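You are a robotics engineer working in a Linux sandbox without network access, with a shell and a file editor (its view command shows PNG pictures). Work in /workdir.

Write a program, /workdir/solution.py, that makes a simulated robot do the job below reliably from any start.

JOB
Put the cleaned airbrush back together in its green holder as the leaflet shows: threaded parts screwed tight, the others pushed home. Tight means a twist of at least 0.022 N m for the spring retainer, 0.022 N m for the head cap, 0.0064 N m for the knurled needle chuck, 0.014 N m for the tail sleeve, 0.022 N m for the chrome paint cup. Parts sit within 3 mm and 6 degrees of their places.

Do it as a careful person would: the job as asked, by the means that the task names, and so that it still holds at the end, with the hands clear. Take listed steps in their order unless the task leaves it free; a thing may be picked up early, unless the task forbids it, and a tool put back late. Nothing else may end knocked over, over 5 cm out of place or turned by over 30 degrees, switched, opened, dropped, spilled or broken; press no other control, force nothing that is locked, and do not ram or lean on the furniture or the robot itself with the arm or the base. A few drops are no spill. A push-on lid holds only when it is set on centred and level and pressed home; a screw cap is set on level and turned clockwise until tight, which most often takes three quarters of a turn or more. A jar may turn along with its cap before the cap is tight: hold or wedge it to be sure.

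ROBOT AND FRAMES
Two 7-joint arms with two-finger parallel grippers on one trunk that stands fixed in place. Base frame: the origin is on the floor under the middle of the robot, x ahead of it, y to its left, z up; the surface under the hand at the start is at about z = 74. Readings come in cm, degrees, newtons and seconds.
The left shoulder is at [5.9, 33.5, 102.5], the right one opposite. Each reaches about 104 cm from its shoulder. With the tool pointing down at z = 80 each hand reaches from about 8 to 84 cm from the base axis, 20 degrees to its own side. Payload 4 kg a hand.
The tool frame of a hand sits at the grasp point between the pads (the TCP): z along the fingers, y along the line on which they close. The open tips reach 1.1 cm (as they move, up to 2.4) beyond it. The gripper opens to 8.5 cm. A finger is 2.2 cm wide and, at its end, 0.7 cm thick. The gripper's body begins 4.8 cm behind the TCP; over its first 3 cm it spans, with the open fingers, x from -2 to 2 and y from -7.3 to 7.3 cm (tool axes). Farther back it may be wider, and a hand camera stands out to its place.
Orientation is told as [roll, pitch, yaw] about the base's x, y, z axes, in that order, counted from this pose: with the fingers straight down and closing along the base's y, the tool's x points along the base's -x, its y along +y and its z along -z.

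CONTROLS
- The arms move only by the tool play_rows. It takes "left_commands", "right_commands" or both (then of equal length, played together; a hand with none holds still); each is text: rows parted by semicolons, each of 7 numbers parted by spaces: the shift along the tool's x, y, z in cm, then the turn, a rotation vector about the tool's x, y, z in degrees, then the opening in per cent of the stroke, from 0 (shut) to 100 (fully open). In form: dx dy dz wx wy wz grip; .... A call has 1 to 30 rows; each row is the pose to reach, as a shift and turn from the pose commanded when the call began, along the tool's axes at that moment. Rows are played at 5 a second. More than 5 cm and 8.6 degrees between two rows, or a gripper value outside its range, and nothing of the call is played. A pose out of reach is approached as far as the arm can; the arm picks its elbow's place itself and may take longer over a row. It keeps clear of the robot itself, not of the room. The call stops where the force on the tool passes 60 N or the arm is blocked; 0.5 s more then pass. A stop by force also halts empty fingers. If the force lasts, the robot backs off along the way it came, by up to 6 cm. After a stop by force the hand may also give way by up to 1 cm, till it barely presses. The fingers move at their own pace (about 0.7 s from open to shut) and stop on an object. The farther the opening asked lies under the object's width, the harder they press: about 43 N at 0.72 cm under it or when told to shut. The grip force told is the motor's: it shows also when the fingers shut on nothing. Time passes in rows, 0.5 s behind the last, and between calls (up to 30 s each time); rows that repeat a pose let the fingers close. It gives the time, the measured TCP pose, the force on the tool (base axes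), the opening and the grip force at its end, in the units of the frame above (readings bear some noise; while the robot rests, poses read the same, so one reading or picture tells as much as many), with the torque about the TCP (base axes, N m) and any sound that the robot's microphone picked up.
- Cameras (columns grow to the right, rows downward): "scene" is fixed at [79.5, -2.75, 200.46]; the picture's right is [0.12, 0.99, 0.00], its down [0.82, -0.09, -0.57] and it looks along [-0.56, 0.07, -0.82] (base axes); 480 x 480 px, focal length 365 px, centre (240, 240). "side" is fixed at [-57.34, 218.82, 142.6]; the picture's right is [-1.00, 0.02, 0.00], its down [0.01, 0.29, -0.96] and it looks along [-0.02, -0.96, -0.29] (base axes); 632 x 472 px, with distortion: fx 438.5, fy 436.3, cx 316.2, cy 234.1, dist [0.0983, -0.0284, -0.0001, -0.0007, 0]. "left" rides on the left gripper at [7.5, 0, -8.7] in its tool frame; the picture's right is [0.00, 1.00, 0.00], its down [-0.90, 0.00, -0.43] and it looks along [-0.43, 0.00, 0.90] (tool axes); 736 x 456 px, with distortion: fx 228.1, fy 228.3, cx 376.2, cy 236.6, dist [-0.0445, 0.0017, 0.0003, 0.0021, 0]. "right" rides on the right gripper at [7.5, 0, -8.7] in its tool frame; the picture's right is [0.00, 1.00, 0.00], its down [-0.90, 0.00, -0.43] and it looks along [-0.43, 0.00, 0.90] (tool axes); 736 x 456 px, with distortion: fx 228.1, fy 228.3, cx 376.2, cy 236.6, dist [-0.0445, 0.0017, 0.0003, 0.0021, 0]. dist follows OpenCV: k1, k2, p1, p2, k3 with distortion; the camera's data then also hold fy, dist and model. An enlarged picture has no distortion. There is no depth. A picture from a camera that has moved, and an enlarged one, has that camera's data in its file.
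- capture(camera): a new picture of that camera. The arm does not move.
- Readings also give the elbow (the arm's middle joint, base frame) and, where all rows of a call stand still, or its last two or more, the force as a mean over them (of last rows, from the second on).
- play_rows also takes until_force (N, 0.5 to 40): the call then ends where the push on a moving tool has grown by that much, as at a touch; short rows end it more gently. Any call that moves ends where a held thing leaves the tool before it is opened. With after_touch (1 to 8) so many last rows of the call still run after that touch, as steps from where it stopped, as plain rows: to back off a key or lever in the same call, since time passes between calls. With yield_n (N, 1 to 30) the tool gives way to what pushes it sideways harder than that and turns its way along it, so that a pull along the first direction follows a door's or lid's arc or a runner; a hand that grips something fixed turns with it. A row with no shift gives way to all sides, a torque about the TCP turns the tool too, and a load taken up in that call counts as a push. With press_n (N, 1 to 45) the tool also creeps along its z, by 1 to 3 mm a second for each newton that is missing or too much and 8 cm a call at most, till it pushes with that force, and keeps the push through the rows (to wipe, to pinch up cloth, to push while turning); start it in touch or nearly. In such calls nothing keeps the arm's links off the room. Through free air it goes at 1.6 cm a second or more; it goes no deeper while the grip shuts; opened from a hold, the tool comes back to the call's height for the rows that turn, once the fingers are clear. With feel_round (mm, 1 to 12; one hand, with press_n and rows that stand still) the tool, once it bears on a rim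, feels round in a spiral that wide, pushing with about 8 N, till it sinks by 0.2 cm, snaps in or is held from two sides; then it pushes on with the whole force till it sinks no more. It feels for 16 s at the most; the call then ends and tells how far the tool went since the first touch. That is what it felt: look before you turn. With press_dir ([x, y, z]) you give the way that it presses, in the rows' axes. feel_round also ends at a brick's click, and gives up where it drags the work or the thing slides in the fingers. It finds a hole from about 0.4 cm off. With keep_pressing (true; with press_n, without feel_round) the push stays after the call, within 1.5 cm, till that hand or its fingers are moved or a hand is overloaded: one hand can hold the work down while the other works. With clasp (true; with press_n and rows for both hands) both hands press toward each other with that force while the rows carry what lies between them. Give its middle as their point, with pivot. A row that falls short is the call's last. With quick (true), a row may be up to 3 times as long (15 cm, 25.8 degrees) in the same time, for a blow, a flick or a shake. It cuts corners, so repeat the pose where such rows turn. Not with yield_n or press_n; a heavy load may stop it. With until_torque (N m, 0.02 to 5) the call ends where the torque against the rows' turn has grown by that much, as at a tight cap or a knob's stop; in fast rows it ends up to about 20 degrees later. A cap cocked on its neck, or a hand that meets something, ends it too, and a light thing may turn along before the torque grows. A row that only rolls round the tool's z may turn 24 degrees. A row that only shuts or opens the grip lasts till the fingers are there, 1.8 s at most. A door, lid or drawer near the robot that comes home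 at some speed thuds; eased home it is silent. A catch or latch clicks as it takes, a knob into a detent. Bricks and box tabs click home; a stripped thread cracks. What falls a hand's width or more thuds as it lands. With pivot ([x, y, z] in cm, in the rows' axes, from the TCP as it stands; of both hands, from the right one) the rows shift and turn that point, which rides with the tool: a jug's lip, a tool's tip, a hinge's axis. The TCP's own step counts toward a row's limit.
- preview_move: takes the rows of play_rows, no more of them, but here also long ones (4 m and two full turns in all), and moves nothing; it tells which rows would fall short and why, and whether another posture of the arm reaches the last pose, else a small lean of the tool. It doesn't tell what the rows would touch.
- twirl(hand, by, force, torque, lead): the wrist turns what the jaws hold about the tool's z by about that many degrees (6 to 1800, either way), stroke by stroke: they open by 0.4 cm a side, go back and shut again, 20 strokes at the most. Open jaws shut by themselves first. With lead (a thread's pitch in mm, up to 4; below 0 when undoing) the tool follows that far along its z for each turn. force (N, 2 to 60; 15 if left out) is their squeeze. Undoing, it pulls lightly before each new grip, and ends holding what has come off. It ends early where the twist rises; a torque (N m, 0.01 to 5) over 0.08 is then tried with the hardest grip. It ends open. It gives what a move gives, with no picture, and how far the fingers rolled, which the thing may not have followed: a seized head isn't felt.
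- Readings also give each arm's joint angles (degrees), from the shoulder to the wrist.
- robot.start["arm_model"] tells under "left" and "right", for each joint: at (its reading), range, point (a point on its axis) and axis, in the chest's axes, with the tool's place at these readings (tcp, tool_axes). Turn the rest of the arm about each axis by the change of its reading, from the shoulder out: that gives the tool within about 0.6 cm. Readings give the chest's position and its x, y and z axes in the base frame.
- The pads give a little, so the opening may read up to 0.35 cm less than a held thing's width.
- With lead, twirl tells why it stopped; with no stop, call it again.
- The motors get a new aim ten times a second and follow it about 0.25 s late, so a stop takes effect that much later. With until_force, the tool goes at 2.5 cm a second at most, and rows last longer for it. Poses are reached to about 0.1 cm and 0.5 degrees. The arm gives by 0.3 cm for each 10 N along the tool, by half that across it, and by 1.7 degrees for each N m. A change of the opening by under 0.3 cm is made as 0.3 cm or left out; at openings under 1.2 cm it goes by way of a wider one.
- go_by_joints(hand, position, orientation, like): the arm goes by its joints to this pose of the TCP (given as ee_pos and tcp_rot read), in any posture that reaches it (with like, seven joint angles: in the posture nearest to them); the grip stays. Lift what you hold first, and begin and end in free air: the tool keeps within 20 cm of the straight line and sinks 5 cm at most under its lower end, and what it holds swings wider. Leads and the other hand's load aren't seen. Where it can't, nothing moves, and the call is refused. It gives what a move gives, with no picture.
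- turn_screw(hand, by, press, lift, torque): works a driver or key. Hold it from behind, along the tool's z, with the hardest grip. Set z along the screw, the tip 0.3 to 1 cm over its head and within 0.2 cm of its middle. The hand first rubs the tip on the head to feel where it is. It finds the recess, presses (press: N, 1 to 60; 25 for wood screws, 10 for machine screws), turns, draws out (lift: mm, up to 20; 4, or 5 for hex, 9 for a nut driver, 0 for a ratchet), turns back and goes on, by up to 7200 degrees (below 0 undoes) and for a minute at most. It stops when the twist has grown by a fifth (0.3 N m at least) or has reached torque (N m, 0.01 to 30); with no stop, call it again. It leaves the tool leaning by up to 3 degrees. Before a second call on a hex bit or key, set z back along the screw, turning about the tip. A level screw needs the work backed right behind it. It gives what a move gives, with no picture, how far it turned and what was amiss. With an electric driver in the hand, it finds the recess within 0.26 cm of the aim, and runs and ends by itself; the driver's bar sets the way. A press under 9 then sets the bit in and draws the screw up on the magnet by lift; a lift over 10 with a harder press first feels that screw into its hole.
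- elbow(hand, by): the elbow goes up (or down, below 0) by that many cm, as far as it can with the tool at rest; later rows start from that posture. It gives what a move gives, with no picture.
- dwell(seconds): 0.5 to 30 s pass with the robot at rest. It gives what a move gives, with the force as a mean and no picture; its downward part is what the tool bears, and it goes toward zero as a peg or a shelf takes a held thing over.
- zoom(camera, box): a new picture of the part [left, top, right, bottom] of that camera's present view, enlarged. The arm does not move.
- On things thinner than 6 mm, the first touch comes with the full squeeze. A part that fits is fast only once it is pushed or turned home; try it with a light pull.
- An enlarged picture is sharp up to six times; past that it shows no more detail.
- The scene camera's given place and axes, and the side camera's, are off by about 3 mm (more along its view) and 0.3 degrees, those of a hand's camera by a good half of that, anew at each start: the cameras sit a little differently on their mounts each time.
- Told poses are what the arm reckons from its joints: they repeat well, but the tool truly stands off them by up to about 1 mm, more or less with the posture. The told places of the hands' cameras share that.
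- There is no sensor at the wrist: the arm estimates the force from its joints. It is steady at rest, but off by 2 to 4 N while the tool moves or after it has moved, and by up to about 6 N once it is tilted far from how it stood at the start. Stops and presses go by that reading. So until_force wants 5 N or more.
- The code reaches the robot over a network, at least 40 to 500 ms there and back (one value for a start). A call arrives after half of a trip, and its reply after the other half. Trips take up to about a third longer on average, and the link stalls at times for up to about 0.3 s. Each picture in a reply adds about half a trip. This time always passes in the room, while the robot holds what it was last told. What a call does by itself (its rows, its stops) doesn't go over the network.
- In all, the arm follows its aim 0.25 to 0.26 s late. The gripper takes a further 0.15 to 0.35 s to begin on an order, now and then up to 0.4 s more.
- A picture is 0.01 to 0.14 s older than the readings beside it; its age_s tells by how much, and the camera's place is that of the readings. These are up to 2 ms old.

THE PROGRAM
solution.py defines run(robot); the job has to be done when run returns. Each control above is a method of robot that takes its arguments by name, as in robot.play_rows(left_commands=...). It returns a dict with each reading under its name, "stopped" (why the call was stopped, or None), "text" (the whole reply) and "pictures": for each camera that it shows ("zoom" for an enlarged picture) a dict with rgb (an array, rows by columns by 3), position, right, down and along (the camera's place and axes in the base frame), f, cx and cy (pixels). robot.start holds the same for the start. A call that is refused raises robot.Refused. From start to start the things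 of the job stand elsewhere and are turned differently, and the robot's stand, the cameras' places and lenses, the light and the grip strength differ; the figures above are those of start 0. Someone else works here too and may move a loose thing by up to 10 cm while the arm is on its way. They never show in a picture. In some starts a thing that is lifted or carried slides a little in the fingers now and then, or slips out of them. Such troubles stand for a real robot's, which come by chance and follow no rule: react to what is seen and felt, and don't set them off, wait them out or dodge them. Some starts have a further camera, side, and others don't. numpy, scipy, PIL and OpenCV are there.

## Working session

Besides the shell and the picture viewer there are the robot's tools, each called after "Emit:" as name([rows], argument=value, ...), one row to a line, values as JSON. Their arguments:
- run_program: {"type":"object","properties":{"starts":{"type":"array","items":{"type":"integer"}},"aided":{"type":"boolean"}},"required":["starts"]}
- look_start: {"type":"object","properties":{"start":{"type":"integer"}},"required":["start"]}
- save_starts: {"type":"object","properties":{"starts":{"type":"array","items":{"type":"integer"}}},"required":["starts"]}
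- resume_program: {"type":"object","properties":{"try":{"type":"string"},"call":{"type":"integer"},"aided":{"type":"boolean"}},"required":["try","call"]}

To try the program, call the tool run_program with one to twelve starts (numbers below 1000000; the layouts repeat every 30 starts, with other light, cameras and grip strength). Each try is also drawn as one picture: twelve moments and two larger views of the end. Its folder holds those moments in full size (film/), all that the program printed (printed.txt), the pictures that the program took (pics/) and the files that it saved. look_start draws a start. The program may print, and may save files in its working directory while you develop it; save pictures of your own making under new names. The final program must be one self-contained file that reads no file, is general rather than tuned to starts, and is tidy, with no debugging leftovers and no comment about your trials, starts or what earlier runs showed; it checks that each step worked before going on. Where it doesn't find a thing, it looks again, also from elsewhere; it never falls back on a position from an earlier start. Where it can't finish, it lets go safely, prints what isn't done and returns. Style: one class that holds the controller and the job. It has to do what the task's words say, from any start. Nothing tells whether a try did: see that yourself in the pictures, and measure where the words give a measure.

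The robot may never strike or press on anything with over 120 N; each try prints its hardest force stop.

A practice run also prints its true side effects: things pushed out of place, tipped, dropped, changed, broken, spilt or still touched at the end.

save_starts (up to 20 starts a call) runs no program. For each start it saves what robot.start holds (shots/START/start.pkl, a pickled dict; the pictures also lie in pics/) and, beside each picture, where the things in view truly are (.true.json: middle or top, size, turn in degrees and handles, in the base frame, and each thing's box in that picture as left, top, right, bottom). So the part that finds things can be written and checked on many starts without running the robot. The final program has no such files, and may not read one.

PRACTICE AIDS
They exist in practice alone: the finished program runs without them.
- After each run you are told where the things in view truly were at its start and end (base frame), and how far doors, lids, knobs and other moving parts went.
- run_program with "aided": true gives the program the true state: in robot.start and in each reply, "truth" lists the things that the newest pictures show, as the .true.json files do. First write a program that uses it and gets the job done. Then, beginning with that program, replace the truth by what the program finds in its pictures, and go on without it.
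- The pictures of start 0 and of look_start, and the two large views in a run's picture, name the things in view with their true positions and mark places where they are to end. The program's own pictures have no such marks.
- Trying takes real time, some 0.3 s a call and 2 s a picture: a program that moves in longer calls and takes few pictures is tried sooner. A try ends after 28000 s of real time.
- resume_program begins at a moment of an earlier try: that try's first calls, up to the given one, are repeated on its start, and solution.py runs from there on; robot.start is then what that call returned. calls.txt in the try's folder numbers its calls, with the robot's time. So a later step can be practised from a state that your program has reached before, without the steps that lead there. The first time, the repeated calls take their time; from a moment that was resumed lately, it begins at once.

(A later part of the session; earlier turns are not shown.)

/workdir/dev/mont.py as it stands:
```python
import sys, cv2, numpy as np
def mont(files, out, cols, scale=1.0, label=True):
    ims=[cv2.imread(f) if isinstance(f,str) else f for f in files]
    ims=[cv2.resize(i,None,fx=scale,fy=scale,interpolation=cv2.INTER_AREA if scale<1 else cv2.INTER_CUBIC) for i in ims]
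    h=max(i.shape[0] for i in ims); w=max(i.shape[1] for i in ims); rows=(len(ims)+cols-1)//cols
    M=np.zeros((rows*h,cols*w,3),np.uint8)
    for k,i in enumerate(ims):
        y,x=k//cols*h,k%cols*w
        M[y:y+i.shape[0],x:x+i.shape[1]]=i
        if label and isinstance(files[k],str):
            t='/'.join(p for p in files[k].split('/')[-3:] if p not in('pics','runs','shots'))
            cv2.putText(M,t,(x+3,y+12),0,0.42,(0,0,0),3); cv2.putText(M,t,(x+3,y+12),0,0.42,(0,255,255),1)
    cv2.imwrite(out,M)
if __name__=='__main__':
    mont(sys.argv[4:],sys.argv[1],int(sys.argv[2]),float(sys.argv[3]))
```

Emit:
run_program(starts=[0,3,4,10,12,18,7,1,13,16,5,2], aided=true)

```text
start 0: the program ran to its end; ended at 1559 s after 878 calls; force stops 0; side effects: ab lid on the floor; ab spring is still touched; picture: runs/055_start0/film.png
truly, at the start (base frame, cm): airbrush holder middle [44.7, -6.0, 78.5], turned -172.0 degrees; bare airbrush barrel middle [32.7, -6.8, 75.5], turned 0.0 degrees; return spring middle [46.5, -18.0, 77.0], turned -90.0 degrees; trigger button middle [32.5, -18.0, 77.1], turned -90.0 degrees; needle tube middle [39.5, -18.0, 77.1], turned -90.0 degrees; spring retainer middle [32.5, -25.0, 76.9], turned -90.0 degrees; brass nozzle middle [36.0, 5.0, 77.3], turned -90.0 degrees; head cap middle [44.0, 5.0, 77.2], turned -90.0 degrees; long needle middle [39.5, -31.9, 80.8], turned -90.0 degrees; knurled needle chuck middle [39.5, -25.0, 77.1], turned -90.0 degrees; tail sleeve middle [46.5, -25.0, 77.7], turned -90.0 degrees; chrome paint cup middle [27.1, -8.5, 75.4], turned -174.0 degrees; paint cup lid middle [30.4, 20.1, 75.8], turned -154.0 degrees; airbrush leaflet middle [69.0, -12.2, 87.3], turned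 -87.0 degrees; orange t-shirt middle [67.3, -60.2, 77.6], its own corners (two of the hem, then the upper outer ends) [[67.8, -68.1, 74.5], [66.9, -60.9, 74.5], [77.1, -55.2, 74.5], [59.6, -65.7, 74.5]], the middle of its top edge [69.6, -51.8, 74.9], 21% lying open; shirt basket middle [68.2, -60.5, 77.5], turned 0.0 degrees
truly, at the end (base frame, cm): airbrush holder middle [30.3, 2.5, 78.5], turned -94.0 degrees; bare airbrush barrel middle [30.3, 3.0, 80.6], turned 88.0 degrees; return spring middle [46.0, -7.1, 90.0], turned 176.0 degrees; trigger button middle [32.5, -18.0, 77.1], turned -90.0 degrees; needle tube middle [48.9, -36.5, 77.1], turned -167.0 degrees; spring retainer middle [32.5, -25.0, 76.9], turned -90.0 degrees; head cap middle [30.6, 7.6, 82.0], turned -4.0 degrees; long needle middle [39.5, -31.9, 80.8], turned -90.0 degrees; knurled needle chuck middle [39.5, -25.0, 77.1], turned -90.0 degrees; tail sleeve middle [46.5, -25.0, 77.7], turned -90.0 degrees; chrome paint cup middle [47.5, 20.8, 76.1], turned 7.0 degrees; paint cup lid middle [53.6, 24.2, 0.9], turned 84.0 degrees; airbrush board middle [42.0, -6.5, 76.7], turned -90.0 degrees; airbrush leaflet middle [69.0, -12.2, 87.3], turned -87.0 degrees
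Trouble: the nozzle isn't on the barrel.
Trouble: no hand can move the nozzle.
Trouble: no hand can move the nozzle.
Trouble: the cup is not where it was.
Trouble: no posture of the right arm reaches [50. 21. 94.].
Trouble: no posture of the right arm reaches [50. 21. 94.].
Trouble: the lid isn't on the barrel.
Trouble: not to be found: lid.
Trouble: not to be found: lid.

  File "solution.py", line 1777, in call
    if time.time() - s.t0 > LIMIT: raise SystemError('time is up')
                                   ^^^^^^^^^^^^^^^^^^^^^^^^^^^^^^^
SystemError: time is up

done ['cap', 're-tube']

start 3: the program ran to its end; ended at 1212 s after 475 calls; force stops 0; side effects: ab cup is still touched; picture: runs/055_start3/film.png
truly, at the start (base frame, cm): airbrush holder middle [46.3, 8.5, 78.5], turned 168.0 degrees; bare airbrush barrel middle [32.7, 8.2, 75.5], turned 0.0 degrees; return spring middle [46.5, -3.0, 77.0], turned -90.0 degrees; trigger button middle [32.5, -3.0, 77.1], turned -90.0 degrees; needle tube middle [39.5, -3.0, 77.1], turned -90.0 degrees; spring retainer middle [32.5, -10.0, 76.9], turned -90.0 degrees; head cap middle [44.0, 20.0, 77.2], turned -90.0 degrees; long needle middle [39.4, -16.9, 80.8], turned -90.0 degrees; knurled needle chuck middle [39.5, -10.0, 77.1], turned -90.0 degrees; tail sleeve middle [46.5, -10.0, 77.7], turned -90.0 degrees; chrome paint cup middle [29.6, 1.4, 76.0], turned 19.0 degrees; paint cup lid middle [25.8, 16.4, 75.4], turned -92.0 degrees; airbrush board middle [42.0, 8.5, 76.7], turned -90.0 degrees; airbrush leaflet middle [70.4, 7.6, 87.3], turned -90.0 degrees
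truly, at the end (base frame, cm): airbrush holder middle [30.3, 17.4, 78.5], turned -94.0 degrees; bare airbrush barrel middle [30.3, 17.8, 80.6], turned 86.0 degrees; return spring middle [46.5, -3.0, 77.0], turned -90.0 degrees; trigger button middle [32.5, -3.0, 77.1], turned -90.0 degrees; needle tube middle [39.5, -3.0, 77.1], turned -90.0 degrees; spring retainer middle [32.5, -10.0, 76.9], turned -90.0 degrees; head cap middle [30.7, 22.5, 82.0], turned -5.0 degrees; long needle middle [39.5, -17.0, 80.8], turned -90.0 degrees; knurled needle chuck middle [39.5, -10.0, 77.1], turned -90.0 degrees; tail sleeve middle [46.5, -10.0, 77.7], turned -90.0 degrees; chrome paint cup middle [47.1, 35.8, 92.6], turned 20.0 degrees; paint cup lid middle [51.9, 32.2, 76.3], turned -92.0 degrees; airbrush board middle [42.0, 8.5, 76.7], turned -90.0 degrees; airbrush leaflet middle [70.4, 7.6, 87.3], turned -90.0 degrees
Trouble: the nozzle has left the fingers.
Trouble: no hand can move the nozzle.
Trouble: no hand can move the nozzle.
Trouble: the seat of the cap doesn't show.
Trouble: the right hand can't reach its aim.

  File "solution.py", line 1777, in call
    if time.time() - s.t0 > LIMIT: raise SystemError('time is up')
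                                   ^^^^^^^^^^^^^^^^^^^^^^^^^^^^^^^
SystemError: time is up

done ['cap']

start 4: the program ran to its end; ended at 1754 s after 787 calls; force stops 2, the hardest at 85 N; side effects: none; picture: runs/055_start4/film.png
truly, at the start (base frame, cm): airbrush holder middle [47.1, -6.1, 78.5], turned 28.0 degrees; bare airbrush barrel middle [32.7, -6.8, 75.5], turned 0.0 degrees; return spring middle [46.5, -18.0, 77.0], turned -90.0 degrees; trigger button middle [32.5, -18.0, 77.1], turned -90.0 degrees; needle tube middle [39.5, -18.0, 77.1], turned -90.0 degrees; spring retainer middle [32.5, -25.0, 76.9], turned -90.0 degrees; brass nozzle middle [36.0, 5.0, 77.3], turned -90.0 degrees; head cap middle [44.0, 5.0, 77.2], turned -90.0 degrees; long needle middle [39.5, -31.9, 80.8], turned -90.0 degrees; knurled needle chuck middle [39.5, -25.0, 77.1], turned -90.0 degrees; tail sleeve middle [46.5, -25.0, 77.7], turned -90.0 degrees; chrome paint cup middle [29.7, 16.6, 76.0], turned 140.0 degrees; paint cup lid middle [25.0, 8.0, 75.0], turned 67.0 degrees; airbrush board middle [42.0, -6.5, 76.7], turned -90.0 degrees; airbrush leaflet middle [71.1, -7.5, 87.3], turned -83.0 degrees
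truly, at the end (base frame, cm): airbrush holder middle [30.6, 2.4, 78.5], turned -95.0 degrees; bare airbrush barrel middle [30.7, 2.8, 80.6], turned 87.0 degrees; return spring middle [46.5, -18.0, 77.0], turned -90.0 degrees; trigger button middle [32.5, -18.0, 77.1], turned -90.0 degrees; needle tube middle [39.5, -18.0, 77.1], turned -90.0 degrees; spring retainer middle [32.5, -25.0, 76.9], turned -90.0 degrees; head cap middle [31.1, 7.5, 82.0], turned -4.0 degrees; long needle middle [39.6, -31.9, 80.8], turned -54.0 degrees; knurled needle chuck middle [36.4, -15.1, 75.3], turned -35.0 degrees; tail sleeve middle [46.5, -25.0, 77.7], turned -90.0 degrees; chrome paint cup middle [44.0, -6.6, 76.1], turned -180.0 degrees; paint cup lid middle [30.9, 5.6, 83.9], turned -31.0 degrees; airbrush board middle [42.0, -6.5, 76.7], turned -90.0 degrees; airbrush leaflet middle [71.1, -7.5, 87.3], turned -83.0 degrees; orange t-shirt middle [67.3, -60.2, 77.6], its own corners (two of the hem, then the upper outer ends) [[67.8, -68.1, 74.5], [66.9, -60.9, 74.5], [77.1, -55.2, 74.5], [59.6, -65.7, 74.5]], the middle of its top edge [69.6, -51.8, 74.9], 21% lying open; shirt basket middle [68.2, -60.5, 77.5], turned 0.0 degrees
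Trouble: stopped in row 4 (left hand): it sank and bears again, or is held from two sides; the commanded pose is now the measured one.
Trouble: the nozzle isn't on the barrel.
Trouble: no hand can move the nozzle.
Trouble: the right hand can't reach its aim.
Trouble: stopped in row 3 (right hand): the force on the tool passed its limit at 85 N (the readings are from after the stop); the commanded pose is now the measured one.
Trouble: stopped in row 3 (right hand): the force on the tool passed its limit at 78 N (the readings are from after the stop); the commanded pose is now the measured one.
Trouble: the lid isn't on the barrel.
Trouble: no hand can move the lid.
Trouble: no hand can move the lid.
Trouble: no hand can move the chuck.
Trouble: no hand can move the chuck.
Trouble: no hand can move the chuck.

  File "solution.py", line 1777, in call
    if time.time() - s.t0 > LIMIT: raise SystemError('time is up')
                                   ^^^^^^^^^^^^^^^^^^^^^^^^^^^^^^^
SystemError: time is up

done ['cap']

start 10: the program ran to its end; ended at 1308 s after 587 calls; force stops 0; side effects: ab cup is still touched; picture: runs/055_start10/film.png
truly, at the start (base frame, cm): airbrush holder middle [45.8, -3.1, 78.5], turned 93.0 degrees; bare airbrush barrel middle [32.7, -1.8, 75.5], turned 0.0 degrees; return spring middle [46.5, -13.0, 77.0], turned -90.0 degrees; trigger button middle [32.5, -13.0, 77.1], turned -90.0 degrees; needle tube middle [39.5, -13.0, 77.1], turned -90.0 degrees; spring retainer middle [32.5, -20.0, 76.9], turned -90.0 degrees; brass nozzle middle [36.0, 10.0, 77.3], turned -90.0 degrees; head cap middle [44.0, 10.0, 77.2], turned -90.0 degrees; long needle middle [39.5, -26.9, 80.8], turned -90.0 degrees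; knurled needle chuck middle [39.5, -20.0, 77.1], turned -90.0 degrees; tail sleeve middle [46.5, -20.0, 77.7], turned -90.0 degrees; chrome paint cup middle [37.7, 23.9, 76.0], turned 126.0 degrees; paint cup lid middle [24.1, 12.6, 74.9], turned 173.0 degrees; airbrush leaflet middle [69.9, -3.7, 87.3], turned -98.0 degrees; airbrush board middle [42.0, -1.5, 76.7], turned -90.0 degrees
truly, at the end (base frame, cm): airbrush holder middle [30.4, 7.2, 78.5], turned -94.0 degrees; bare airbrush barrel middle [30.4, 7.6, 80.6], turned 63.0 degrees; return spring middle [46.5, -13.1, 77.0], turned -90.0 degrees; trigger button middle [32.6, -13.0, 77.1], turned -93.0 degrees; needle tube middle [39.5, -13.1, 77.1], turned -90.0 degrees; spring retainer middle [32.6, -20.1, 76.9], turned -90.0 degrees; brass nozzle middle [31.5, 12.1, 76.8], turned -67.0 degrees; head cap middle [30.6, 12.2, 82.0], turned -3.0 degrees; long needle middle [39.5, -27.0, 80.8], turned -90.0 degrees; knurled needle chuck middle [39.6, -20.1, 77.1], turned -90.0 degrees; tail sleeve middle [46.6, -20.1, 77.7], turned -90.0 degrees; chrome paint cup middle [46.0, -3.4, 90.0], turned -102.0 degrees; paint cup lid middle [51.0, 30.4, 75.8], turned 173.0 degrees; airbrush board middle [42.0, -1.6, 76.7], turned -90.0 degrees; airbrush leaflet middle [69.9, -3.7, 87.3], turned -98.0 degrees
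Trouble: the nozzle isn't on the barrel.
Trouble: the nozzle isn't on the barrel.
Trouble: the nozzle is not where it was.
Trouble: the right hand can't reach its aim.

  File "solution.py", line 1777, in call
    if time.time() - s.t0 > LIMIT: raise SystemError('time is up')
                                   ^^^^^^^^^^^^^^^^^^^^^^^^^^^^^^^
SystemError: time is up

done ['cap']

start 12: the program ran to its end; ended at 338 s after 282 calls; force stops 0; side effects: none; picture: runs/055_start12/film.png
truly, at the start (base frame, cm): airbrush holder middle [55.8, -5.3, 78.5], turned -131.0 degrees; bare airbrush barrel middle [42.7, -6.8, 75.5], turned 0.0 degrees; return spring middle [56.5, -18.0, 77.0], turned -90.0 degrees; trigger button middle [42.5, -18.0, 77.1], turned -90.0 degrees; needle tube middle [49.5, -18.0, 77.1], turned -90.0 degrees; spring retainer middle [42.5, -25.0, 76.9], turned -90.0 degrees; brass nozzle middle [46.0, 5.0, 77.3], turned -90.0 degrees; head cap middle [54.0, 5.0, 77.2], turned -90.0 degrees; long needle middle [49.5, -31.9, 80.8], turned -90.0 degrees; knurled needle chuck middle [49.5, -25.0, 77.1], turned -90.0 degrees; tail sleeve middle [56.5, -25.0, 77.7], turned -90.0 degrees; chrome paint cup middle [39.3, -17.9, 76.0], turned -36.0 degrees; paint cup lid middle [38.5, 3.2, 75.8], turned 173.0 degrees; airbrush board middle [52.0, -6.5, 76.7], turned -90.0 degrees; airbrush leaflet middle [80.5, -2.8, 87.3], turned -82.0 degrees
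truly, at the end (base frame, cm): airbrush holder middle [55.8, -5.3, 78.5], turned -131.0 degrees; bare airbrush barrel middle [42.7, -6.8, 75.5], turned 0.0 degrees; return spring middle [56.5, -18.0, 77.0], turned -90.0 degrees; trigger button middle [42.5, -18.0, 77.1], turned -90.0 degrees; needle tube middle [49.5, -18.0, 77.1], turned -90.0 degrees; spring retainer middle [42.5, -25.0, 76.9], turned -90.0 degrees; brass nozzle middle [46.0, 5.0, 77.3], turned -90.0 degrees; head cap middle [54.0, 5.0, 77.2], turned -90.0 degrees; long needle middle [49.5, -31.9, 80.8], turned -90.0 degrees; knurled needle chuck middle [49.5, -25.0, 77.1], turned -90.0 degrees; tail sleeve middle [56.5, -25.0, 77.7], turned -90.0 degrees; chrome paint cup middle [38.4, -17.0, 76.6], turned -35.0 degrees; paint cup lid middle [38.5, 3.2, 75.8], turned 173.0 degrees; airbrush board middle [52.0, -6.5, 76.7], turned -90.0 degrees; airbrush leaflet middle [80.5, -2.8, 87.3], turned -82.0 degrees
Trouble: the cup has left the fingers.
Trouble: not to be found: cup.
Trouble: not to be found: cup.
done.append(name)
         ~~~~~~~~~^^^^^^^^^^^^^^^^^^^^^^^^^^^^^^^^^^^^
  File "solution.py", line 1742, in attempt
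    raise Trouble("no attempts are left")
<run_path>.Trouble: no attempts are left

done []

start 18: the program ran to its end; ended at 1701 s after 758 calls; force stops 0; side effects: ab body is still touched; ab lid is still touched; picture: runs/055_start18/film.png
truly, at the start (base frame, cm): airbrush holder middle [59.4, 1.1, 78.5], turned -77.0 degrees; bare airbrush barrel middle [47.6, 0.3, 75.5], turned 0.0 degrees; return spring middle [61.4, -11.0, 77.0], turned -90.0 degrees; trigger button middle [47.4, -10.9, 77.1], turned -90.0 degrees; needle tube middle [54.4, -10.9, 77.1], turned -90.0 degrees; spring retainer middle [47.3, -17.9, 76.9], turned -90.0 degrees; brass nozzle middle [50.9, 12.1, 77.3], turned -90.0 degrees; head cap middle [58.9, 12.0, 77.2], turned -90.0 degrees; long needle middle [54.3, -24.9, 80.8], turned -90.0 degrees; knurled needle chuck middle [54.3, -17.9, 77.1], turned -90.0 degrees; tail sleeve middle [61.3, -18.0, 77.7], turned -90.0 degrees; chrome paint cup middle [64.4, 21.3, 76.0], turned -170.0 degrees; paint cup lid middle [53.6, 18.4, 75.8], turned -17.0 degrees; airbrush board middle [56.9, 0.6, 76.7], turned -90.0 degrees; airbrush leaflet middle [85.0, 2.8, 87.3], turned -94.0 degrees
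truly, at the end (base frame, cm): airbrush holder middle [44.8, 9.2, 78.5], turned -102.0 degrees; bare airbrush barrel middle [57.1, 12.7, 104.5], turned -37.0 degrees; trigger button middle [47.3, -11.0, 77.1], turned -90.0 degrees; needle tube middle [54.3, -11.0, 77.1], turned -90.0 degrees; spring retainer middle [46.8, -1.7, 75.5], turned 180.0 degrees; head cap middle [61.8, 12.7, 105.8], turned -90.0 degrees; long needle middle [54.4, -25.0, 80.8], turned -70.0 degrees; knurled needle chuck middle [58.2, -5.2, 75.3], turned -12.0 degrees; tail sleeve middle [61.3, -18.0, 77.7], turned -90.0 degrees; chrome paint cup middle [58.9, 12.6, 108.4], turned -179.0 degrees; paint cup lid middle [58.9, 12.6, 110.5], turned 179.0 degrees; airbrush board middle [56.9, 0.5, 76.7], turned -90.0 degrees; airbrush leaflet middle [85.0, 2.8, 87.3], turned -94.0 degrees
Trouble: the nozzle isn't on the barrel.
Trouble: no hand can move the nozzle.
Trouble: no hand can move the nozzle.
Trouble: the fingers meet something at the holder.
Trouble: the holder is not where it was.
Trouble: not to be found: holder.

  File "solution.py", line 1777, in call
    if time.time() - s.t0 > LIMIT: raise SystemError('time is up')
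                                   ^^^^^^^^^^^^^^^^^^^^^^^^^^^^^^^
SystemError: time is up

done ['cap', 'cup', 'lid']

start 7: the program ran to its end; ended at 1494 s after 735 calls; force stops 0; side effects: none; picture: runs/055_start7/film.png
truly, at the start (base frame, cm): airbrush holder middle [43.0, -11.5, 78.5], turned -90.0 degrees; bare airbrush barrel middle [32.7, -11.8, 75.5], turned 0.0 degrees; return spring middle [46.5, -23.0, 77.0], turned -90.0 degrees; trigger button middle [32.5, -23.0, 77.1], turned -90.0 degrees; needle tube middle [39.5, -23.0, 77.1], turned -90.0 degrees; spring retainer middle [32.5, -30.0, 76.9], turned -90.0 degrees; brass nozzle middle [36.0, 0.0, 77.3], turned -90.0 degrees; head cap middle [44.0, 0.0, 77.2], turned -90.0 degrees; long needle middle [39.5, -36.9, 80.8], turned -90.0 degrees; knurled needle chuck middle [39.5, -30.0, 77.1], turned -90.0 degrees; tail sleeve middle [46.5, -30.0, 77.7], turned -90.0 degrees; chrome paint cup middle [41.3, 6.8, 76.0], turned 75.0 degrees; paint cup lid middle [53.5, -14.4, 75.8], turned -143.0 degrees; airbrush board middle [42.0, -11.5, 76.7], turned -90.0 degrees; airbrush leaflet middle [70.2, -2.8, 87.3], turned -98.0 degrees; orange t-shirt middle [67.3, -65.2, 77.6], its own corners (two of the hem, then the upper outer ends) [[67.8, -73.1, 74.5], [66.9, -65.9, 74.5], [77.1, -60.2, 74.5], [59.6, -70.7, 74.5]], the middle of its top edge [69.6, -56.8, 74.9], 21% lying open
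truly, at the end (base frame, cm): airbrush holder middle [30.5, -3.0, 78.5], turned -94.0 degrees; bare airbrush barrel middle [30.5, -2.5, 80.6], turned 112.0 degrees; return spring middle [46.5, -23.2, 77.0], turned -90.0 degrees; trigger button middle [46.4, -11.1, 75.9], turned -119.0 degrees; needle tube middle [39.5, -23.3, 77.1], turned -90.0 degrees; spring retainer middle [32.6, -30.3, 76.9], turned -90.0 degrees; head cap middle [31.3, 6.4, 75.5], turned 3.0 degrees; long needle middle [39.5, -37.2, 80.8], turned -90.0 degrees; knurled needle chuck middle [39.6, -30.3, 77.1], turned -90.0 degrees; tail sleeve middle [46.6, -30.2, 77.7], turned -90.0 degrees; chrome paint cup middle [30.6, -0.8, 84.8], turned -104.0 degrees; paint cup lid middle [46.8, 15.1, 75.8], turned -142.0 degrees; airbrush board middle [42.0, -11.8, 76.7], turned -90.0 degrees; airbrush leaflet middle [70.2, -2.8, 87.3], turned -98.0 degrees
Trouble: the nozzle has left the fingers.
Trouble: no hand can move the nozzle.
Trouble: not to be found: nozzle.
Trouble: the cap isn't on the barrel.
Trouble: the cap is not where it was.
Trouble: the cap is not where it was.
Trouble: the cup had to be moved first.

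  File "solution.py", line 1777, in call
    if time.time() - s.t0 > LIMIT: raise SystemError('time is up')
                                   ^^^^^^^^^^^^^^^^^^^^^^^^^^^^^^^
SystemError: time is up

done []

start 1: the program ran to its end; ended at 1015 s after 498 calls; force stops 1, the hardest at 98 N; side effects: ab board is still touched; picture: runs/055_start1/film.png
truly, at the start (base frame, cm): airbrush holder middle [41.8, 2.0, 78.5], turned -165.0 degrees; bare airbrush barrel middle [30.7, 3.5, 75.5], turned -1.0 degrees; return spring middle [44.2, -8.1, 77.0], turned -91.0 degrees; trigger button middle [30.2, -7.7, 77.1], turned -91.0 degrees; needle tube middle [37.2, -7.9, 77.1], turned -91.0 degrees; spring retainer middle [30.0, -14.7, 76.9], turned -91.0 degrees; brass nozzle middle [34.3, 15.2, 77.3], turned -91.0 degrees; head cap middle [42.3, 15.0, 77.2], turned -91.0 degrees; long needle middle [36.8, -21.8, 80.8], turned -91.0 degrees; knurled needle chuck middle [37.0, -14.9, 77.1], turned -91.0 degrees; tail sleeve middle [44.0, -15.1, 77.7], turned -91.0 degrees; chrome paint cup middle [37.7, 16.9, 76.0], turned -126.0 degrees; paint cup lid middle [27.6, 16.8, 75.8], turned -146.0 degrees; airbrush board middle [40.0, 3.5, 76.7], turned -91.0 degrees; airbrush leaflet middle [71.9, 2.7, 87.3], turned -85.0 degrees
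truly, at the end (base frame, cm): airbrush holder middle [25.5, 13.2, 78.5], turned -97.0 degrees; bare airbrush barrel middle [25.6, 13.7, 80.6], turned 83.0 degrees; return spring middle [36.7, -8.6, 77.0], turned -101.0 degrees; trigger button middle [22.9, -6.0, 77.1], turned -102.0 degrees; needle tube middle [42.2, 3.5, 77.1], turned -103.0 degrees; spring retainer middle [21.6, -12.9, 76.9], turned -101.0 degrees; brass nozzle middle [26.2, 18.5, 82.0], turned -7.0 degrees; head cap middle [38.6, 14.4, 77.2], turned -101.0 degrees; long needle middle [27.0, -21.1, 80.8], turned -124.0 degrees; knurled needle chuck middle [28.5, -14.2, 77.1], turned -101.0 degrees; tail sleeve middle [35.3, -15.5, 77.7], turned -101.0 degrees; chrome paint cup middle [43.9, 29.0, 76.1], turned -138.0 degrees; paint cup lid middle [40.1, 34.1, 75.8], turned -156.0 degrees; airbrush board middle [34.4, 3.5, 76.7], turned -101.0 degrees; airbrush leaflet middle [71.9, 2.7, 87.3], turned -85.0 degrees
Trouble: the lid is not where it was.
Trouble: the nozzle isn't on the barrel.
Trouble: no hand can move the nozzle.
Trouble: the tube has left the fingers.
Trouble: stopped in row 2 (right hand): the force on the tool passed its limit at 98 N (the readings are from after the stop); the commanded pose is now the measured one.
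Trouble: the holder is not where it was.
done []

start 13: the program ran to its end; ended at 1206 s after 627 calls; force stops 0; side effects: ab body is still touched; picture: runs/055_start13/film.png
truly, at the start (base frame, cm): airbrush holder middle [42.4, 4.4, 78.5], turned -89.0 degrees; bare airbrush barrel middle [32.1, 3.9, 75.5], turned 1.0 degrees; return spring middle [46.0, -7.1, 77.0], turned -89.0 degrees; trigger button middle [32.0, -7.3, 77.1], turned -89.0 degrees; needle tube middle [39.0, -7.2, 77.1], turned -89.0 degrees; spring retainer middle [32.2, -14.3, 76.9], turned -89.0 degrees; brass nozzle middle [35.2, 15.7, 77.3], turned -89.0 degrees; head cap middle [43.2, 15.9, 77.2], turned -89.0 degrees; long needle middle [39.2, -21.1, 80.8], turned -89.0 degrees; knurled needle chuck middle [39.2, -14.2, 77.1], turned -89.0 degrees; tail sleeve middle [46.2, -14.1, 77.7], turned -89.0 degrees; chrome paint cup middle [48.3, 22.2, 76.0], turned 26.0 degrees; paint cup lid middle [29.1, 19.1, 75.8], turned -178.0 degrees; airbrush board middle [41.4, 4.3, 76.7], turned -89.0 degrees; airbrush leaflet middle [69.8, 4.5, 87.3], turned -93.0 degrees
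truly, at the end (base frame, cm): airbrush holder middle [29.6, 13.3, 78.5], turned -94.0 degrees; bare airbrush barrel middle [29.7, 13.8, 80.6], turned 8.0 degrees; return spring middle [46.4, -6.8, 77.0], turned -89.0 degrees; trigger button middle [37.5, -6.0, 75.4], turned -129.0 degrees; needle tube middle [29.5, 10.7, 82.1], turned 176.0 degrees; spring retainer middle [32.6, -14.1, 76.9], turned -89.0 degrees; head cap middle [43.4, 16.2, 77.2], turned -89.0 degrees; long needle middle [29.6, 12.6, 82.1], turned 176.0 degrees; knurled needle chuck middle [39.6, -13.9, 77.1], turned -89.0 degrees; tail sleeve middle [46.6, -13.8, 77.7], turned -89.0 degrees; chrome paint cup middle [48.5, 22.5, 76.1], turned 28.0 degrees; paint cup lid middle [45.9, 31.7, 75.8], turned -178.0 degrees; airbrush board middle [41.7, 4.6, 76.7], turned -89.0 degrees; airbrush leaflet middle [69.8, 4.5, 87.3], turned -93.0 degrees
Trouble: the nozzle isn't on the barrel.
Trouble: no hand can move the nozzle.
Trouble: the nozzle is not where it was.
Trouble: the needle doesn't go home.

  File "solution.py", line 1777, in call
    if time.time() - s.t0 > LIMIT: raise SystemError('time is up')
                                   ^^^^^^^^^^^^^^^^^^^^^^^^^^^^^^^
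SystemError: time is up

done ['tube']

start 16: the program ran to its end; ended at 1216 s after 549 calls; force stops 0; side effects: ab body is still touched; picture: runs/055_start16/film.png
truly, at the start (base frame, cm): airbrush holder middle [42.8, -8.8, 78.5], turned 132.0 degrees; bare airbrush barrel middle [31.0, -10.2, 75.5], turned -3.0 degrees; return spring middle [44.2, -22.0, 77.0], turned -93.0 degrees; trigger button middle [30.2, -21.4, 77.1], turned -93.0 degrees; needle tube middle [37.2, -21.7, 77.1], turned -93.0 degrees; spring retainer middle [29.9, -28.4, 76.9], turned -93.0 degrees; brass nozzle middle [34.8, 1.4, 77.3], turned -93.0 degrees; head cap middle [42.8, 1.1, 77.2], turned -93.0 degrees; long needle middle [36.5, -35.6, 80.8], turned -93.0 degrees; knurled needle chuck middle [36.9, -28.7, 77.1], turned -93.0 degrees; tail sleeve middle [43.9, -29.0, 77.7], turned -93.0 degrees; chrome paint cup middle [49.9, -18.3, 76.0], turned 134.0 degrees; paint cup lid middle [51.1, 12.4, 75.8], turned -57.0 degrees; airbrush board middle [40.2, -10.3, 76.7], turned -93.0 degrees; airbrush leaflet middle [71.2, -15.4, 87.3], turned -80.0 degrees
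truly, at the end (base frame, cm): airbrush holder middle [29.1, -0.3, 78.5], turned -97.0 degrees; bare airbrush barrel middle [29.1, 0.2, 80.6], turned 169.0 degrees; return spring middle [28.9, -2.0, 82.0], turned 171.0 degrees; trigger button middle [29.1, -0.3, 83.3], turned -67.0 degrees; needle tube middle [28.8, -3.0, 82.0], turned 0.0 degrees; spring retainer middle [28.7, -3.7, 82.1], turned -7.0 degrees; brass nozzle middle [34.8, 1.6, 77.3], turned -93.0 degrees; head cap middle [42.8, 1.2, 77.2], turned -93.0 degrees; long needle middle [36.5, -35.4, 80.8], turned -93.0 degrees; knurled needle chuck middle [36.8, -28.5, 77.1], turned -93.0 degrees; tail sleeve middle [43.8, -28.9, 77.7], turned -93.0 degrees; chrome paint cup middle [46.4, 17.0, 76.1], turned 133.0 degrees; paint cup lid middle [51.1, 12.5, 75.8], turned -58.0 degrees; airbrush board middle [40.3, -10.2, 76.7], turned -93.0 degrees; airbrush leaflet middle [71.2, -15.4, 87.3], turned -80.0 degrees
Trouble: the fingers meet 0.83 cm on the retainer, not 1.32.

  File "solution.py", line 1777, in call
    if time.time() - s.t0 > LIMIT: raise SystemError('time is up')
                                   ^^^^^^^^^^^^^^^^^^^^^^^^^^^^^^^
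SystemError: time is up

done ['trigger', 'tube', 'spring']

start 5: the program ran to its end; ended at 470 s after 196 calls; force stops 0; side effects: none; picture: runs/055_start5/film.png
truly, at the start (base frame, cm): airbrush holder middle [54.7, -6.9, 78.5], turned -68.0 degrees; bare airbrush barrel middle [42.7, -6.8, 75.5], turned 0.0 degrees; trigger button middle [42.5, -18.0, 77.1], turned -90.0 degrees; needle tube middle [49.5, -18.0, 77.1], turned -90.0 degrees; spring retainer middle [42.5, -25.0, 76.9], turned -90.0 degrees; head cap middle [54.0, 5.0, 77.2], turned -90.0 degrees; long needle middle [49.5, -31.9, 80.8], turned -90.0 degrees; knurled needle chuck middle [49.5, -25.0, 77.1], turned -90.0 degrees; tail sleeve middle [56.5, -25.0, 77.7], turned -90.0 degrees; chrome paint cup middle [59.6, 6.7, 76.0], turned -111.0 degrees; paint cup lid middle [46.7, 14.0, 76.0], turned -154.0 degrees; airbrush board middle [52.0, -6.5, 76.7], turned -90.0 degrees; airbrush leaflet middle [79.6, -0.9, 87.3], turned -96.0 degrees
truly, at the end (base frame, cm): airbrush holder middle [59.1, -6.5, 78.5], turned 0.0 degrees; bare airbrush barrel middle [52.2, -0.4, 75.5], turned -158.0 degrees; return spring middle [56.5, -18.0, 77.0], turned -90.0 degrees; trigger button middle [42.5, -18.0, 77.1], turned -90.0 degrees; needle tube middle [49.5, -18.0, 77.1], turned -90.0 degrees; spring retainer middle [42.5, -25.0, 76.9], turned -90.0 degrees; brass nozzle middle [46.0, 5.0, 77.3], turned -90.0 degrees; head cap middle [54.0, 5.0, 77.2], turned -90.0 degrees; long needle middle [49.5, -31.9, 80.8], turned -90.0 degrees; knurled needle chuck middle [49.5, -25.0, 77.1], turned -90.0 degrees; tail sleeve middle [56.5, -25.0, 77.7], turned -90.0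 degrees; chrome paint cup middle [59.6, 6.6, 76.1], turned -111.0 degrees; paint cup lid middle [56.8, 20.4, 75.8], turned -155.0 degrees; airbrush board middle [52.0, -6.5, 76.7], turned -90.0 degrees; airbrush leaflet middle [79.6, -0.9, 87.3], turned -96.0 degrees; orange t-shirt middle [77.3, -60.2, 77.6], its own corners (two of the hem, then the upper outer ends) [[77.8, -68.1, 74.5], [76.9, -60.9, 74.5], [87.1, -55.2, 74.5], [69.6, -65.7, 74.5]], the middle of its top edge [79.6, -51.8, 74.9], 21% lying open
Trouble: the barrel has left the fingers.
Trouble: no hand can move the barrel.
Trouble: no hand can move the barrel.
done.append(name)
         ~~~~~~~~~^^^^^^^^^^^^^^^^^^^^^^^^^^^^^^^^^^^^
  File "solution.py", line 1742, in attempt
    raise Trouble("no attempts are left")
<run_path>.Trouble: no attempts are left

done []

start 2: the program ran to its end; ended at 1063 s after 547 calls; force stops 0; side effects: ab body is still touched; ab needle is still touched; picture: runs/055_start2/film.png
truly, at the start (base frame, cm): airbrush holder middle [50.2, -6.7, 78.5], turned -44.0 degrees; bare airbrush barrel middle [37.3, -4.0, 75.5], turned 0.0 degrees; return spring middle [51.1, -15.1, 77.0], turned -90.0 degrees; trigger button middle [37.1, -15.2, 77.1], turned -90.0 degrees; needle tube middle [44.1, -15.2, 77.1], turned -90.0 degrees; spring retainer middle [37.2, -22.2, 76.9], turned -90.0 degrees; brass nozzle middle [40.5, 7.8, 77.3], turned -90.0 degrees; head cap middle [48.5, 7.8, 77.2], turned -90.0 degrees; long needle middle [44.1, -29.1, 80.8], turned -90.0 degrees; knurled needle chuck middle [44.2, -22.2, 77.1], turned -90.0 degrees; tail sleeve middle [51.2, -22.1, 77.7], turned -90.0 degrees; chrome paint cup middle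 [58.8, 8.6, 76.0], turned -101.0 degrees; paint cup lid middle [55.4, 16.6, 75.8], turned -109.0 degrees; airbrush board middle [46.6, -3.7, 76.7], turned -90.0 degrees; airbrush leaflet middle [75.1, -8.8, 87.3], turned -94.0 degrees
truly, at the end (base frame, cm): airbrush holder middle [34.8, 5.8, 78.6], turned -94.0 degrees; bare airbrush barrel middle [34.8, 6.2, 80.7], turned -99.0 degrees; return spring middle [34.6, 4.1, 82.0], turned 177.0 degrees; trigger button middle [34.7, 5.7, 83.3], turned -49.0 degrees; needle tube middle [34.6, 3.1, 82.0], turned 177.0 degrees; spring retainer middle [34.5, 2.5, 82.0], turned 177.0 degrees; brass nozzle middle [40.6, 8.1, 77.3], turned -90.0 degrees; head cap middle [48.6, 8.1, 77.2], turned -90.0 degrees; long needle middle [34.6, 4.0, 82.0], turned 176.0 degrees; knurled needle chuck middle [44.2, -21.9, 77.1], turned -90.0 degrees; tail sleeve middle [51.2, -21.9, 77.7], turned -90.0 degrees; chrome paint cup middle [58.9, 8.8, 76.1], turned -104.0 degrees; paint cup lid middle [55.5, 16.8, 75.8], turned -109.0 degrees; airbrush board middle [46.6, -3.4, 76.7], turned -90.0 degrees; airbrush leaflet middle [75.1, -8.8, 87.3], turned -94.0 degrees

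  File "solution.py", line 1777, in call
    if time.time() - s.t0 > LIMIT: raise SystemError('time is up')
                                   ^^^^^^^^^^^^^^^^^^^^^^^^^^^^^^^
SystemError: time is up

done ['trigger', 'tube', 'spring', 'retainer']
```

```bash
cd /workdir; cat > dev/t_map.py <<'E'
import re, numpy as np, cv2, sys
sys.path.insert(0,'dev')
ims=[]
for st in (0,3,4,10,18,7,1,13):
    L=open(f'runs/055_start{st}/log.txt').read()
    P=np.array([[float(x) for x in m] for m in re.findall(r'PECK (\S+) (\S+) at (\S+) (\S+) short (\S+) F (\S+) lat (\S+) (\S+)',L)])
    im=np.full((380,380,3),255,np.uint8)
    cv2.line(im,(190,0),(190,380),(200,200,200)); cv2.line(im,(0,190),(380,190),(200,200,200))
    for i,(a,b,x,z,s,F,fx,fz) in enumerate(P):
        c=(int(190+a*800),int(190-b*800)); v=np.clip((s-0.4)/0.25,0,1)
        cv2.circle(im,c,22,(int(255*(1-v))//2+120,200,int(255*v)//2+120),-1)
        cv2.putText(im,'%d'%round(s*100),(c[0]-10,c[1]-2),0,.42,(0,0,0)); cv2.putText(im,'%.1f'%F,(c[0]-12,c[1]+12),0,.38,(120,0,0))
    cv2.putText(im,f'start {st}',(4,14),0,.5,(0,0,0)); ims.append(im)
    print(st, len(P), 'err', (P[:,2:4]-P[:,:2]).mean(0).round(3), (P[:,2:4]-P[:,:2]).std(0).round(3))
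    for m in re.findall(r'(?:BEFORE|FELT|BEST) at [^\[]*|went since[^|\n]*|heard: snap',L)[:8]: print('   ',m)
from mont import mont
mont(ims,'v/a.png',4)
E
python3 dev/t_map.py
```

```text
0 31 err [ 0.001 -0.063] [0.038 0.05 ]
    BEFORE at 0.052 0.017 short 0.65 F -0.7 lat 0.4 -1.8 w 0.69 
    went since the first touch: [-0.33, -0.61, -0.71]
    FELT at -0.199 -0.755 short -0.29 F 6.5 lat -0.3 -0.3 w 0.69 
    BEFORE at -0.129 -0.216 short 0.36 F -0.2 lat 0.6 -0.0 w 0.69 
    went since the first touch: [0.02, -0.18, -0.03]
    FELT at -0.041 -0.314 short -0.47 F 7.0 lat 1.0 -1.8 w 0.69 
    BEST at -0.068 0.126 short 0.06 F -0.8 lat -0.3 -0.9 w 0.69 
3 31 err [ 0.002 -0.013] [0.036 0.074]
    BEFORE at 0.138 -0.059 short 0.83 F -1.3 lat -1.9 2.0 w 0.41 
    went since the first touch: [0.1, 0.02, -0.14]
    heard: snap
4 31 err [-0.005  0.005] [0.036 0.038]
    BEFORE at 0.112 0.056 short 0.75 F 1.1 lat -1.1 1.5 w 0.67 
    went since the first touch: [0.26, -0.37, -0.42] 
10 31 err [-0.032 -0.093] [0.037 0.036]
    BEFORE at 0.169 -0.197 short 0.73 F 0.8 lat -1.4 -0.3 w 0.67 
    went since the first touch: [0.07, -0.44, 0.15]
    FELT at 0.215 -0.049 short -0.31 F 7.3 lat -3.1 -1.3 w 0.67 
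    BEFORE at 0.092 0.113 short 0.35 F 0.4 lat -0.4 0.2 w 0.67 
    went since the first touch: [-0.13, -0.38, 0.02]
    FELT at -0.037 -0.068 short -0.41 F 7.1 lat -3.0 -1.4 w 0.67 
    BEST at -0.234 0.282 short 0.10 F 0.6 lat -0.7 -0.3 w 0.67 
18 31 err [ 0.003 -0.052] [0.032 0.029]
    BEFORE at 0.033 0.088 short 0.73 F -0.3 lat 0.0 -1.5 w 0.68 
    went since the first touch: [-0.19, -0.5, -0.59]
    FELT at -0.127 -0.578 short -0.06 F 7.3 lat 0.5 -0.0 w 0.68 
    BEFORE at -0.242 -0.355 short 0.17 F -0.6 lat 1.3 -0.3 w 0.68 
    went since the first touch: [0.31, -0.42, -0.04]
    FELT at 0.080 -0.422 short -0.39 F 7.3 lat 0.8 -1.6 w 0.68 
    BEST at -0.219 0.197 short -0.04 F 0.4 lat 0.6 -1.1 w 0.68 
    heard: snap
7 31 err [-0.05   0.005] [0.068 0.054]
    BEFORE at 0.067 -0.002 short 0.87 F 0.3 lat -4.1 0.3 w 0.43 
    went since the first touch: [0.12, -0.01, -0.08]
1 31 err [0.01  0.015] [0.04  0.043]
    BEFORE at 0.269 -0.159 short 0.78 F -1.1 lat -2.1 0.2 w 0.68 
    went since the first touch: [-0.11, -0.54, -0.64]
    FELT at 0.157 -0.695 short -0.06 F 6.6 lat -1.0 1.1 w 0.68 
    BEFORE at 0.074 -0.111 short 0.51 F 0.2 lat -1.0 0.9 w 0.68 
    went since the first touch: [-0.09, -0.46, 0.2]
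    FELT at 0.051 0.055 short -0.13 F 7.0 lat -2.1 1.0 w 0.68 
    BEST at 0.121 0.172 short 0.17 F 0.9 lat -3.3 1.4 w 0.68 
13 31 err [ 0.024 -0.012] [0.032 0.034]
    BEFORE at 0.274 -0.036 short 0.73 F 0.6 lat -1.6 0.3 w 0.68 
    went since the first touch: [0.41, -0.4, -0.02]
    FELT at 0.692 -0.133 short -0.19 F 8.0 lat -0.8 0.2 w 0.68 
    BEFORE at 0.088 -0.094 short 0.35 F 0.5 lat -1.4 0.7 w 0.68 
    went since the first touch: [0.19, -0.4, -0.19]
    FELT at 0.255 -0.340 short -0.27 F 8.0 lat -2.8 -0.9 w 0.68 
    BEST at 0.320 -0.004 short 0.11 F 0.8 lat -0.8 0.5 w 0.68 
    heard: snap
```

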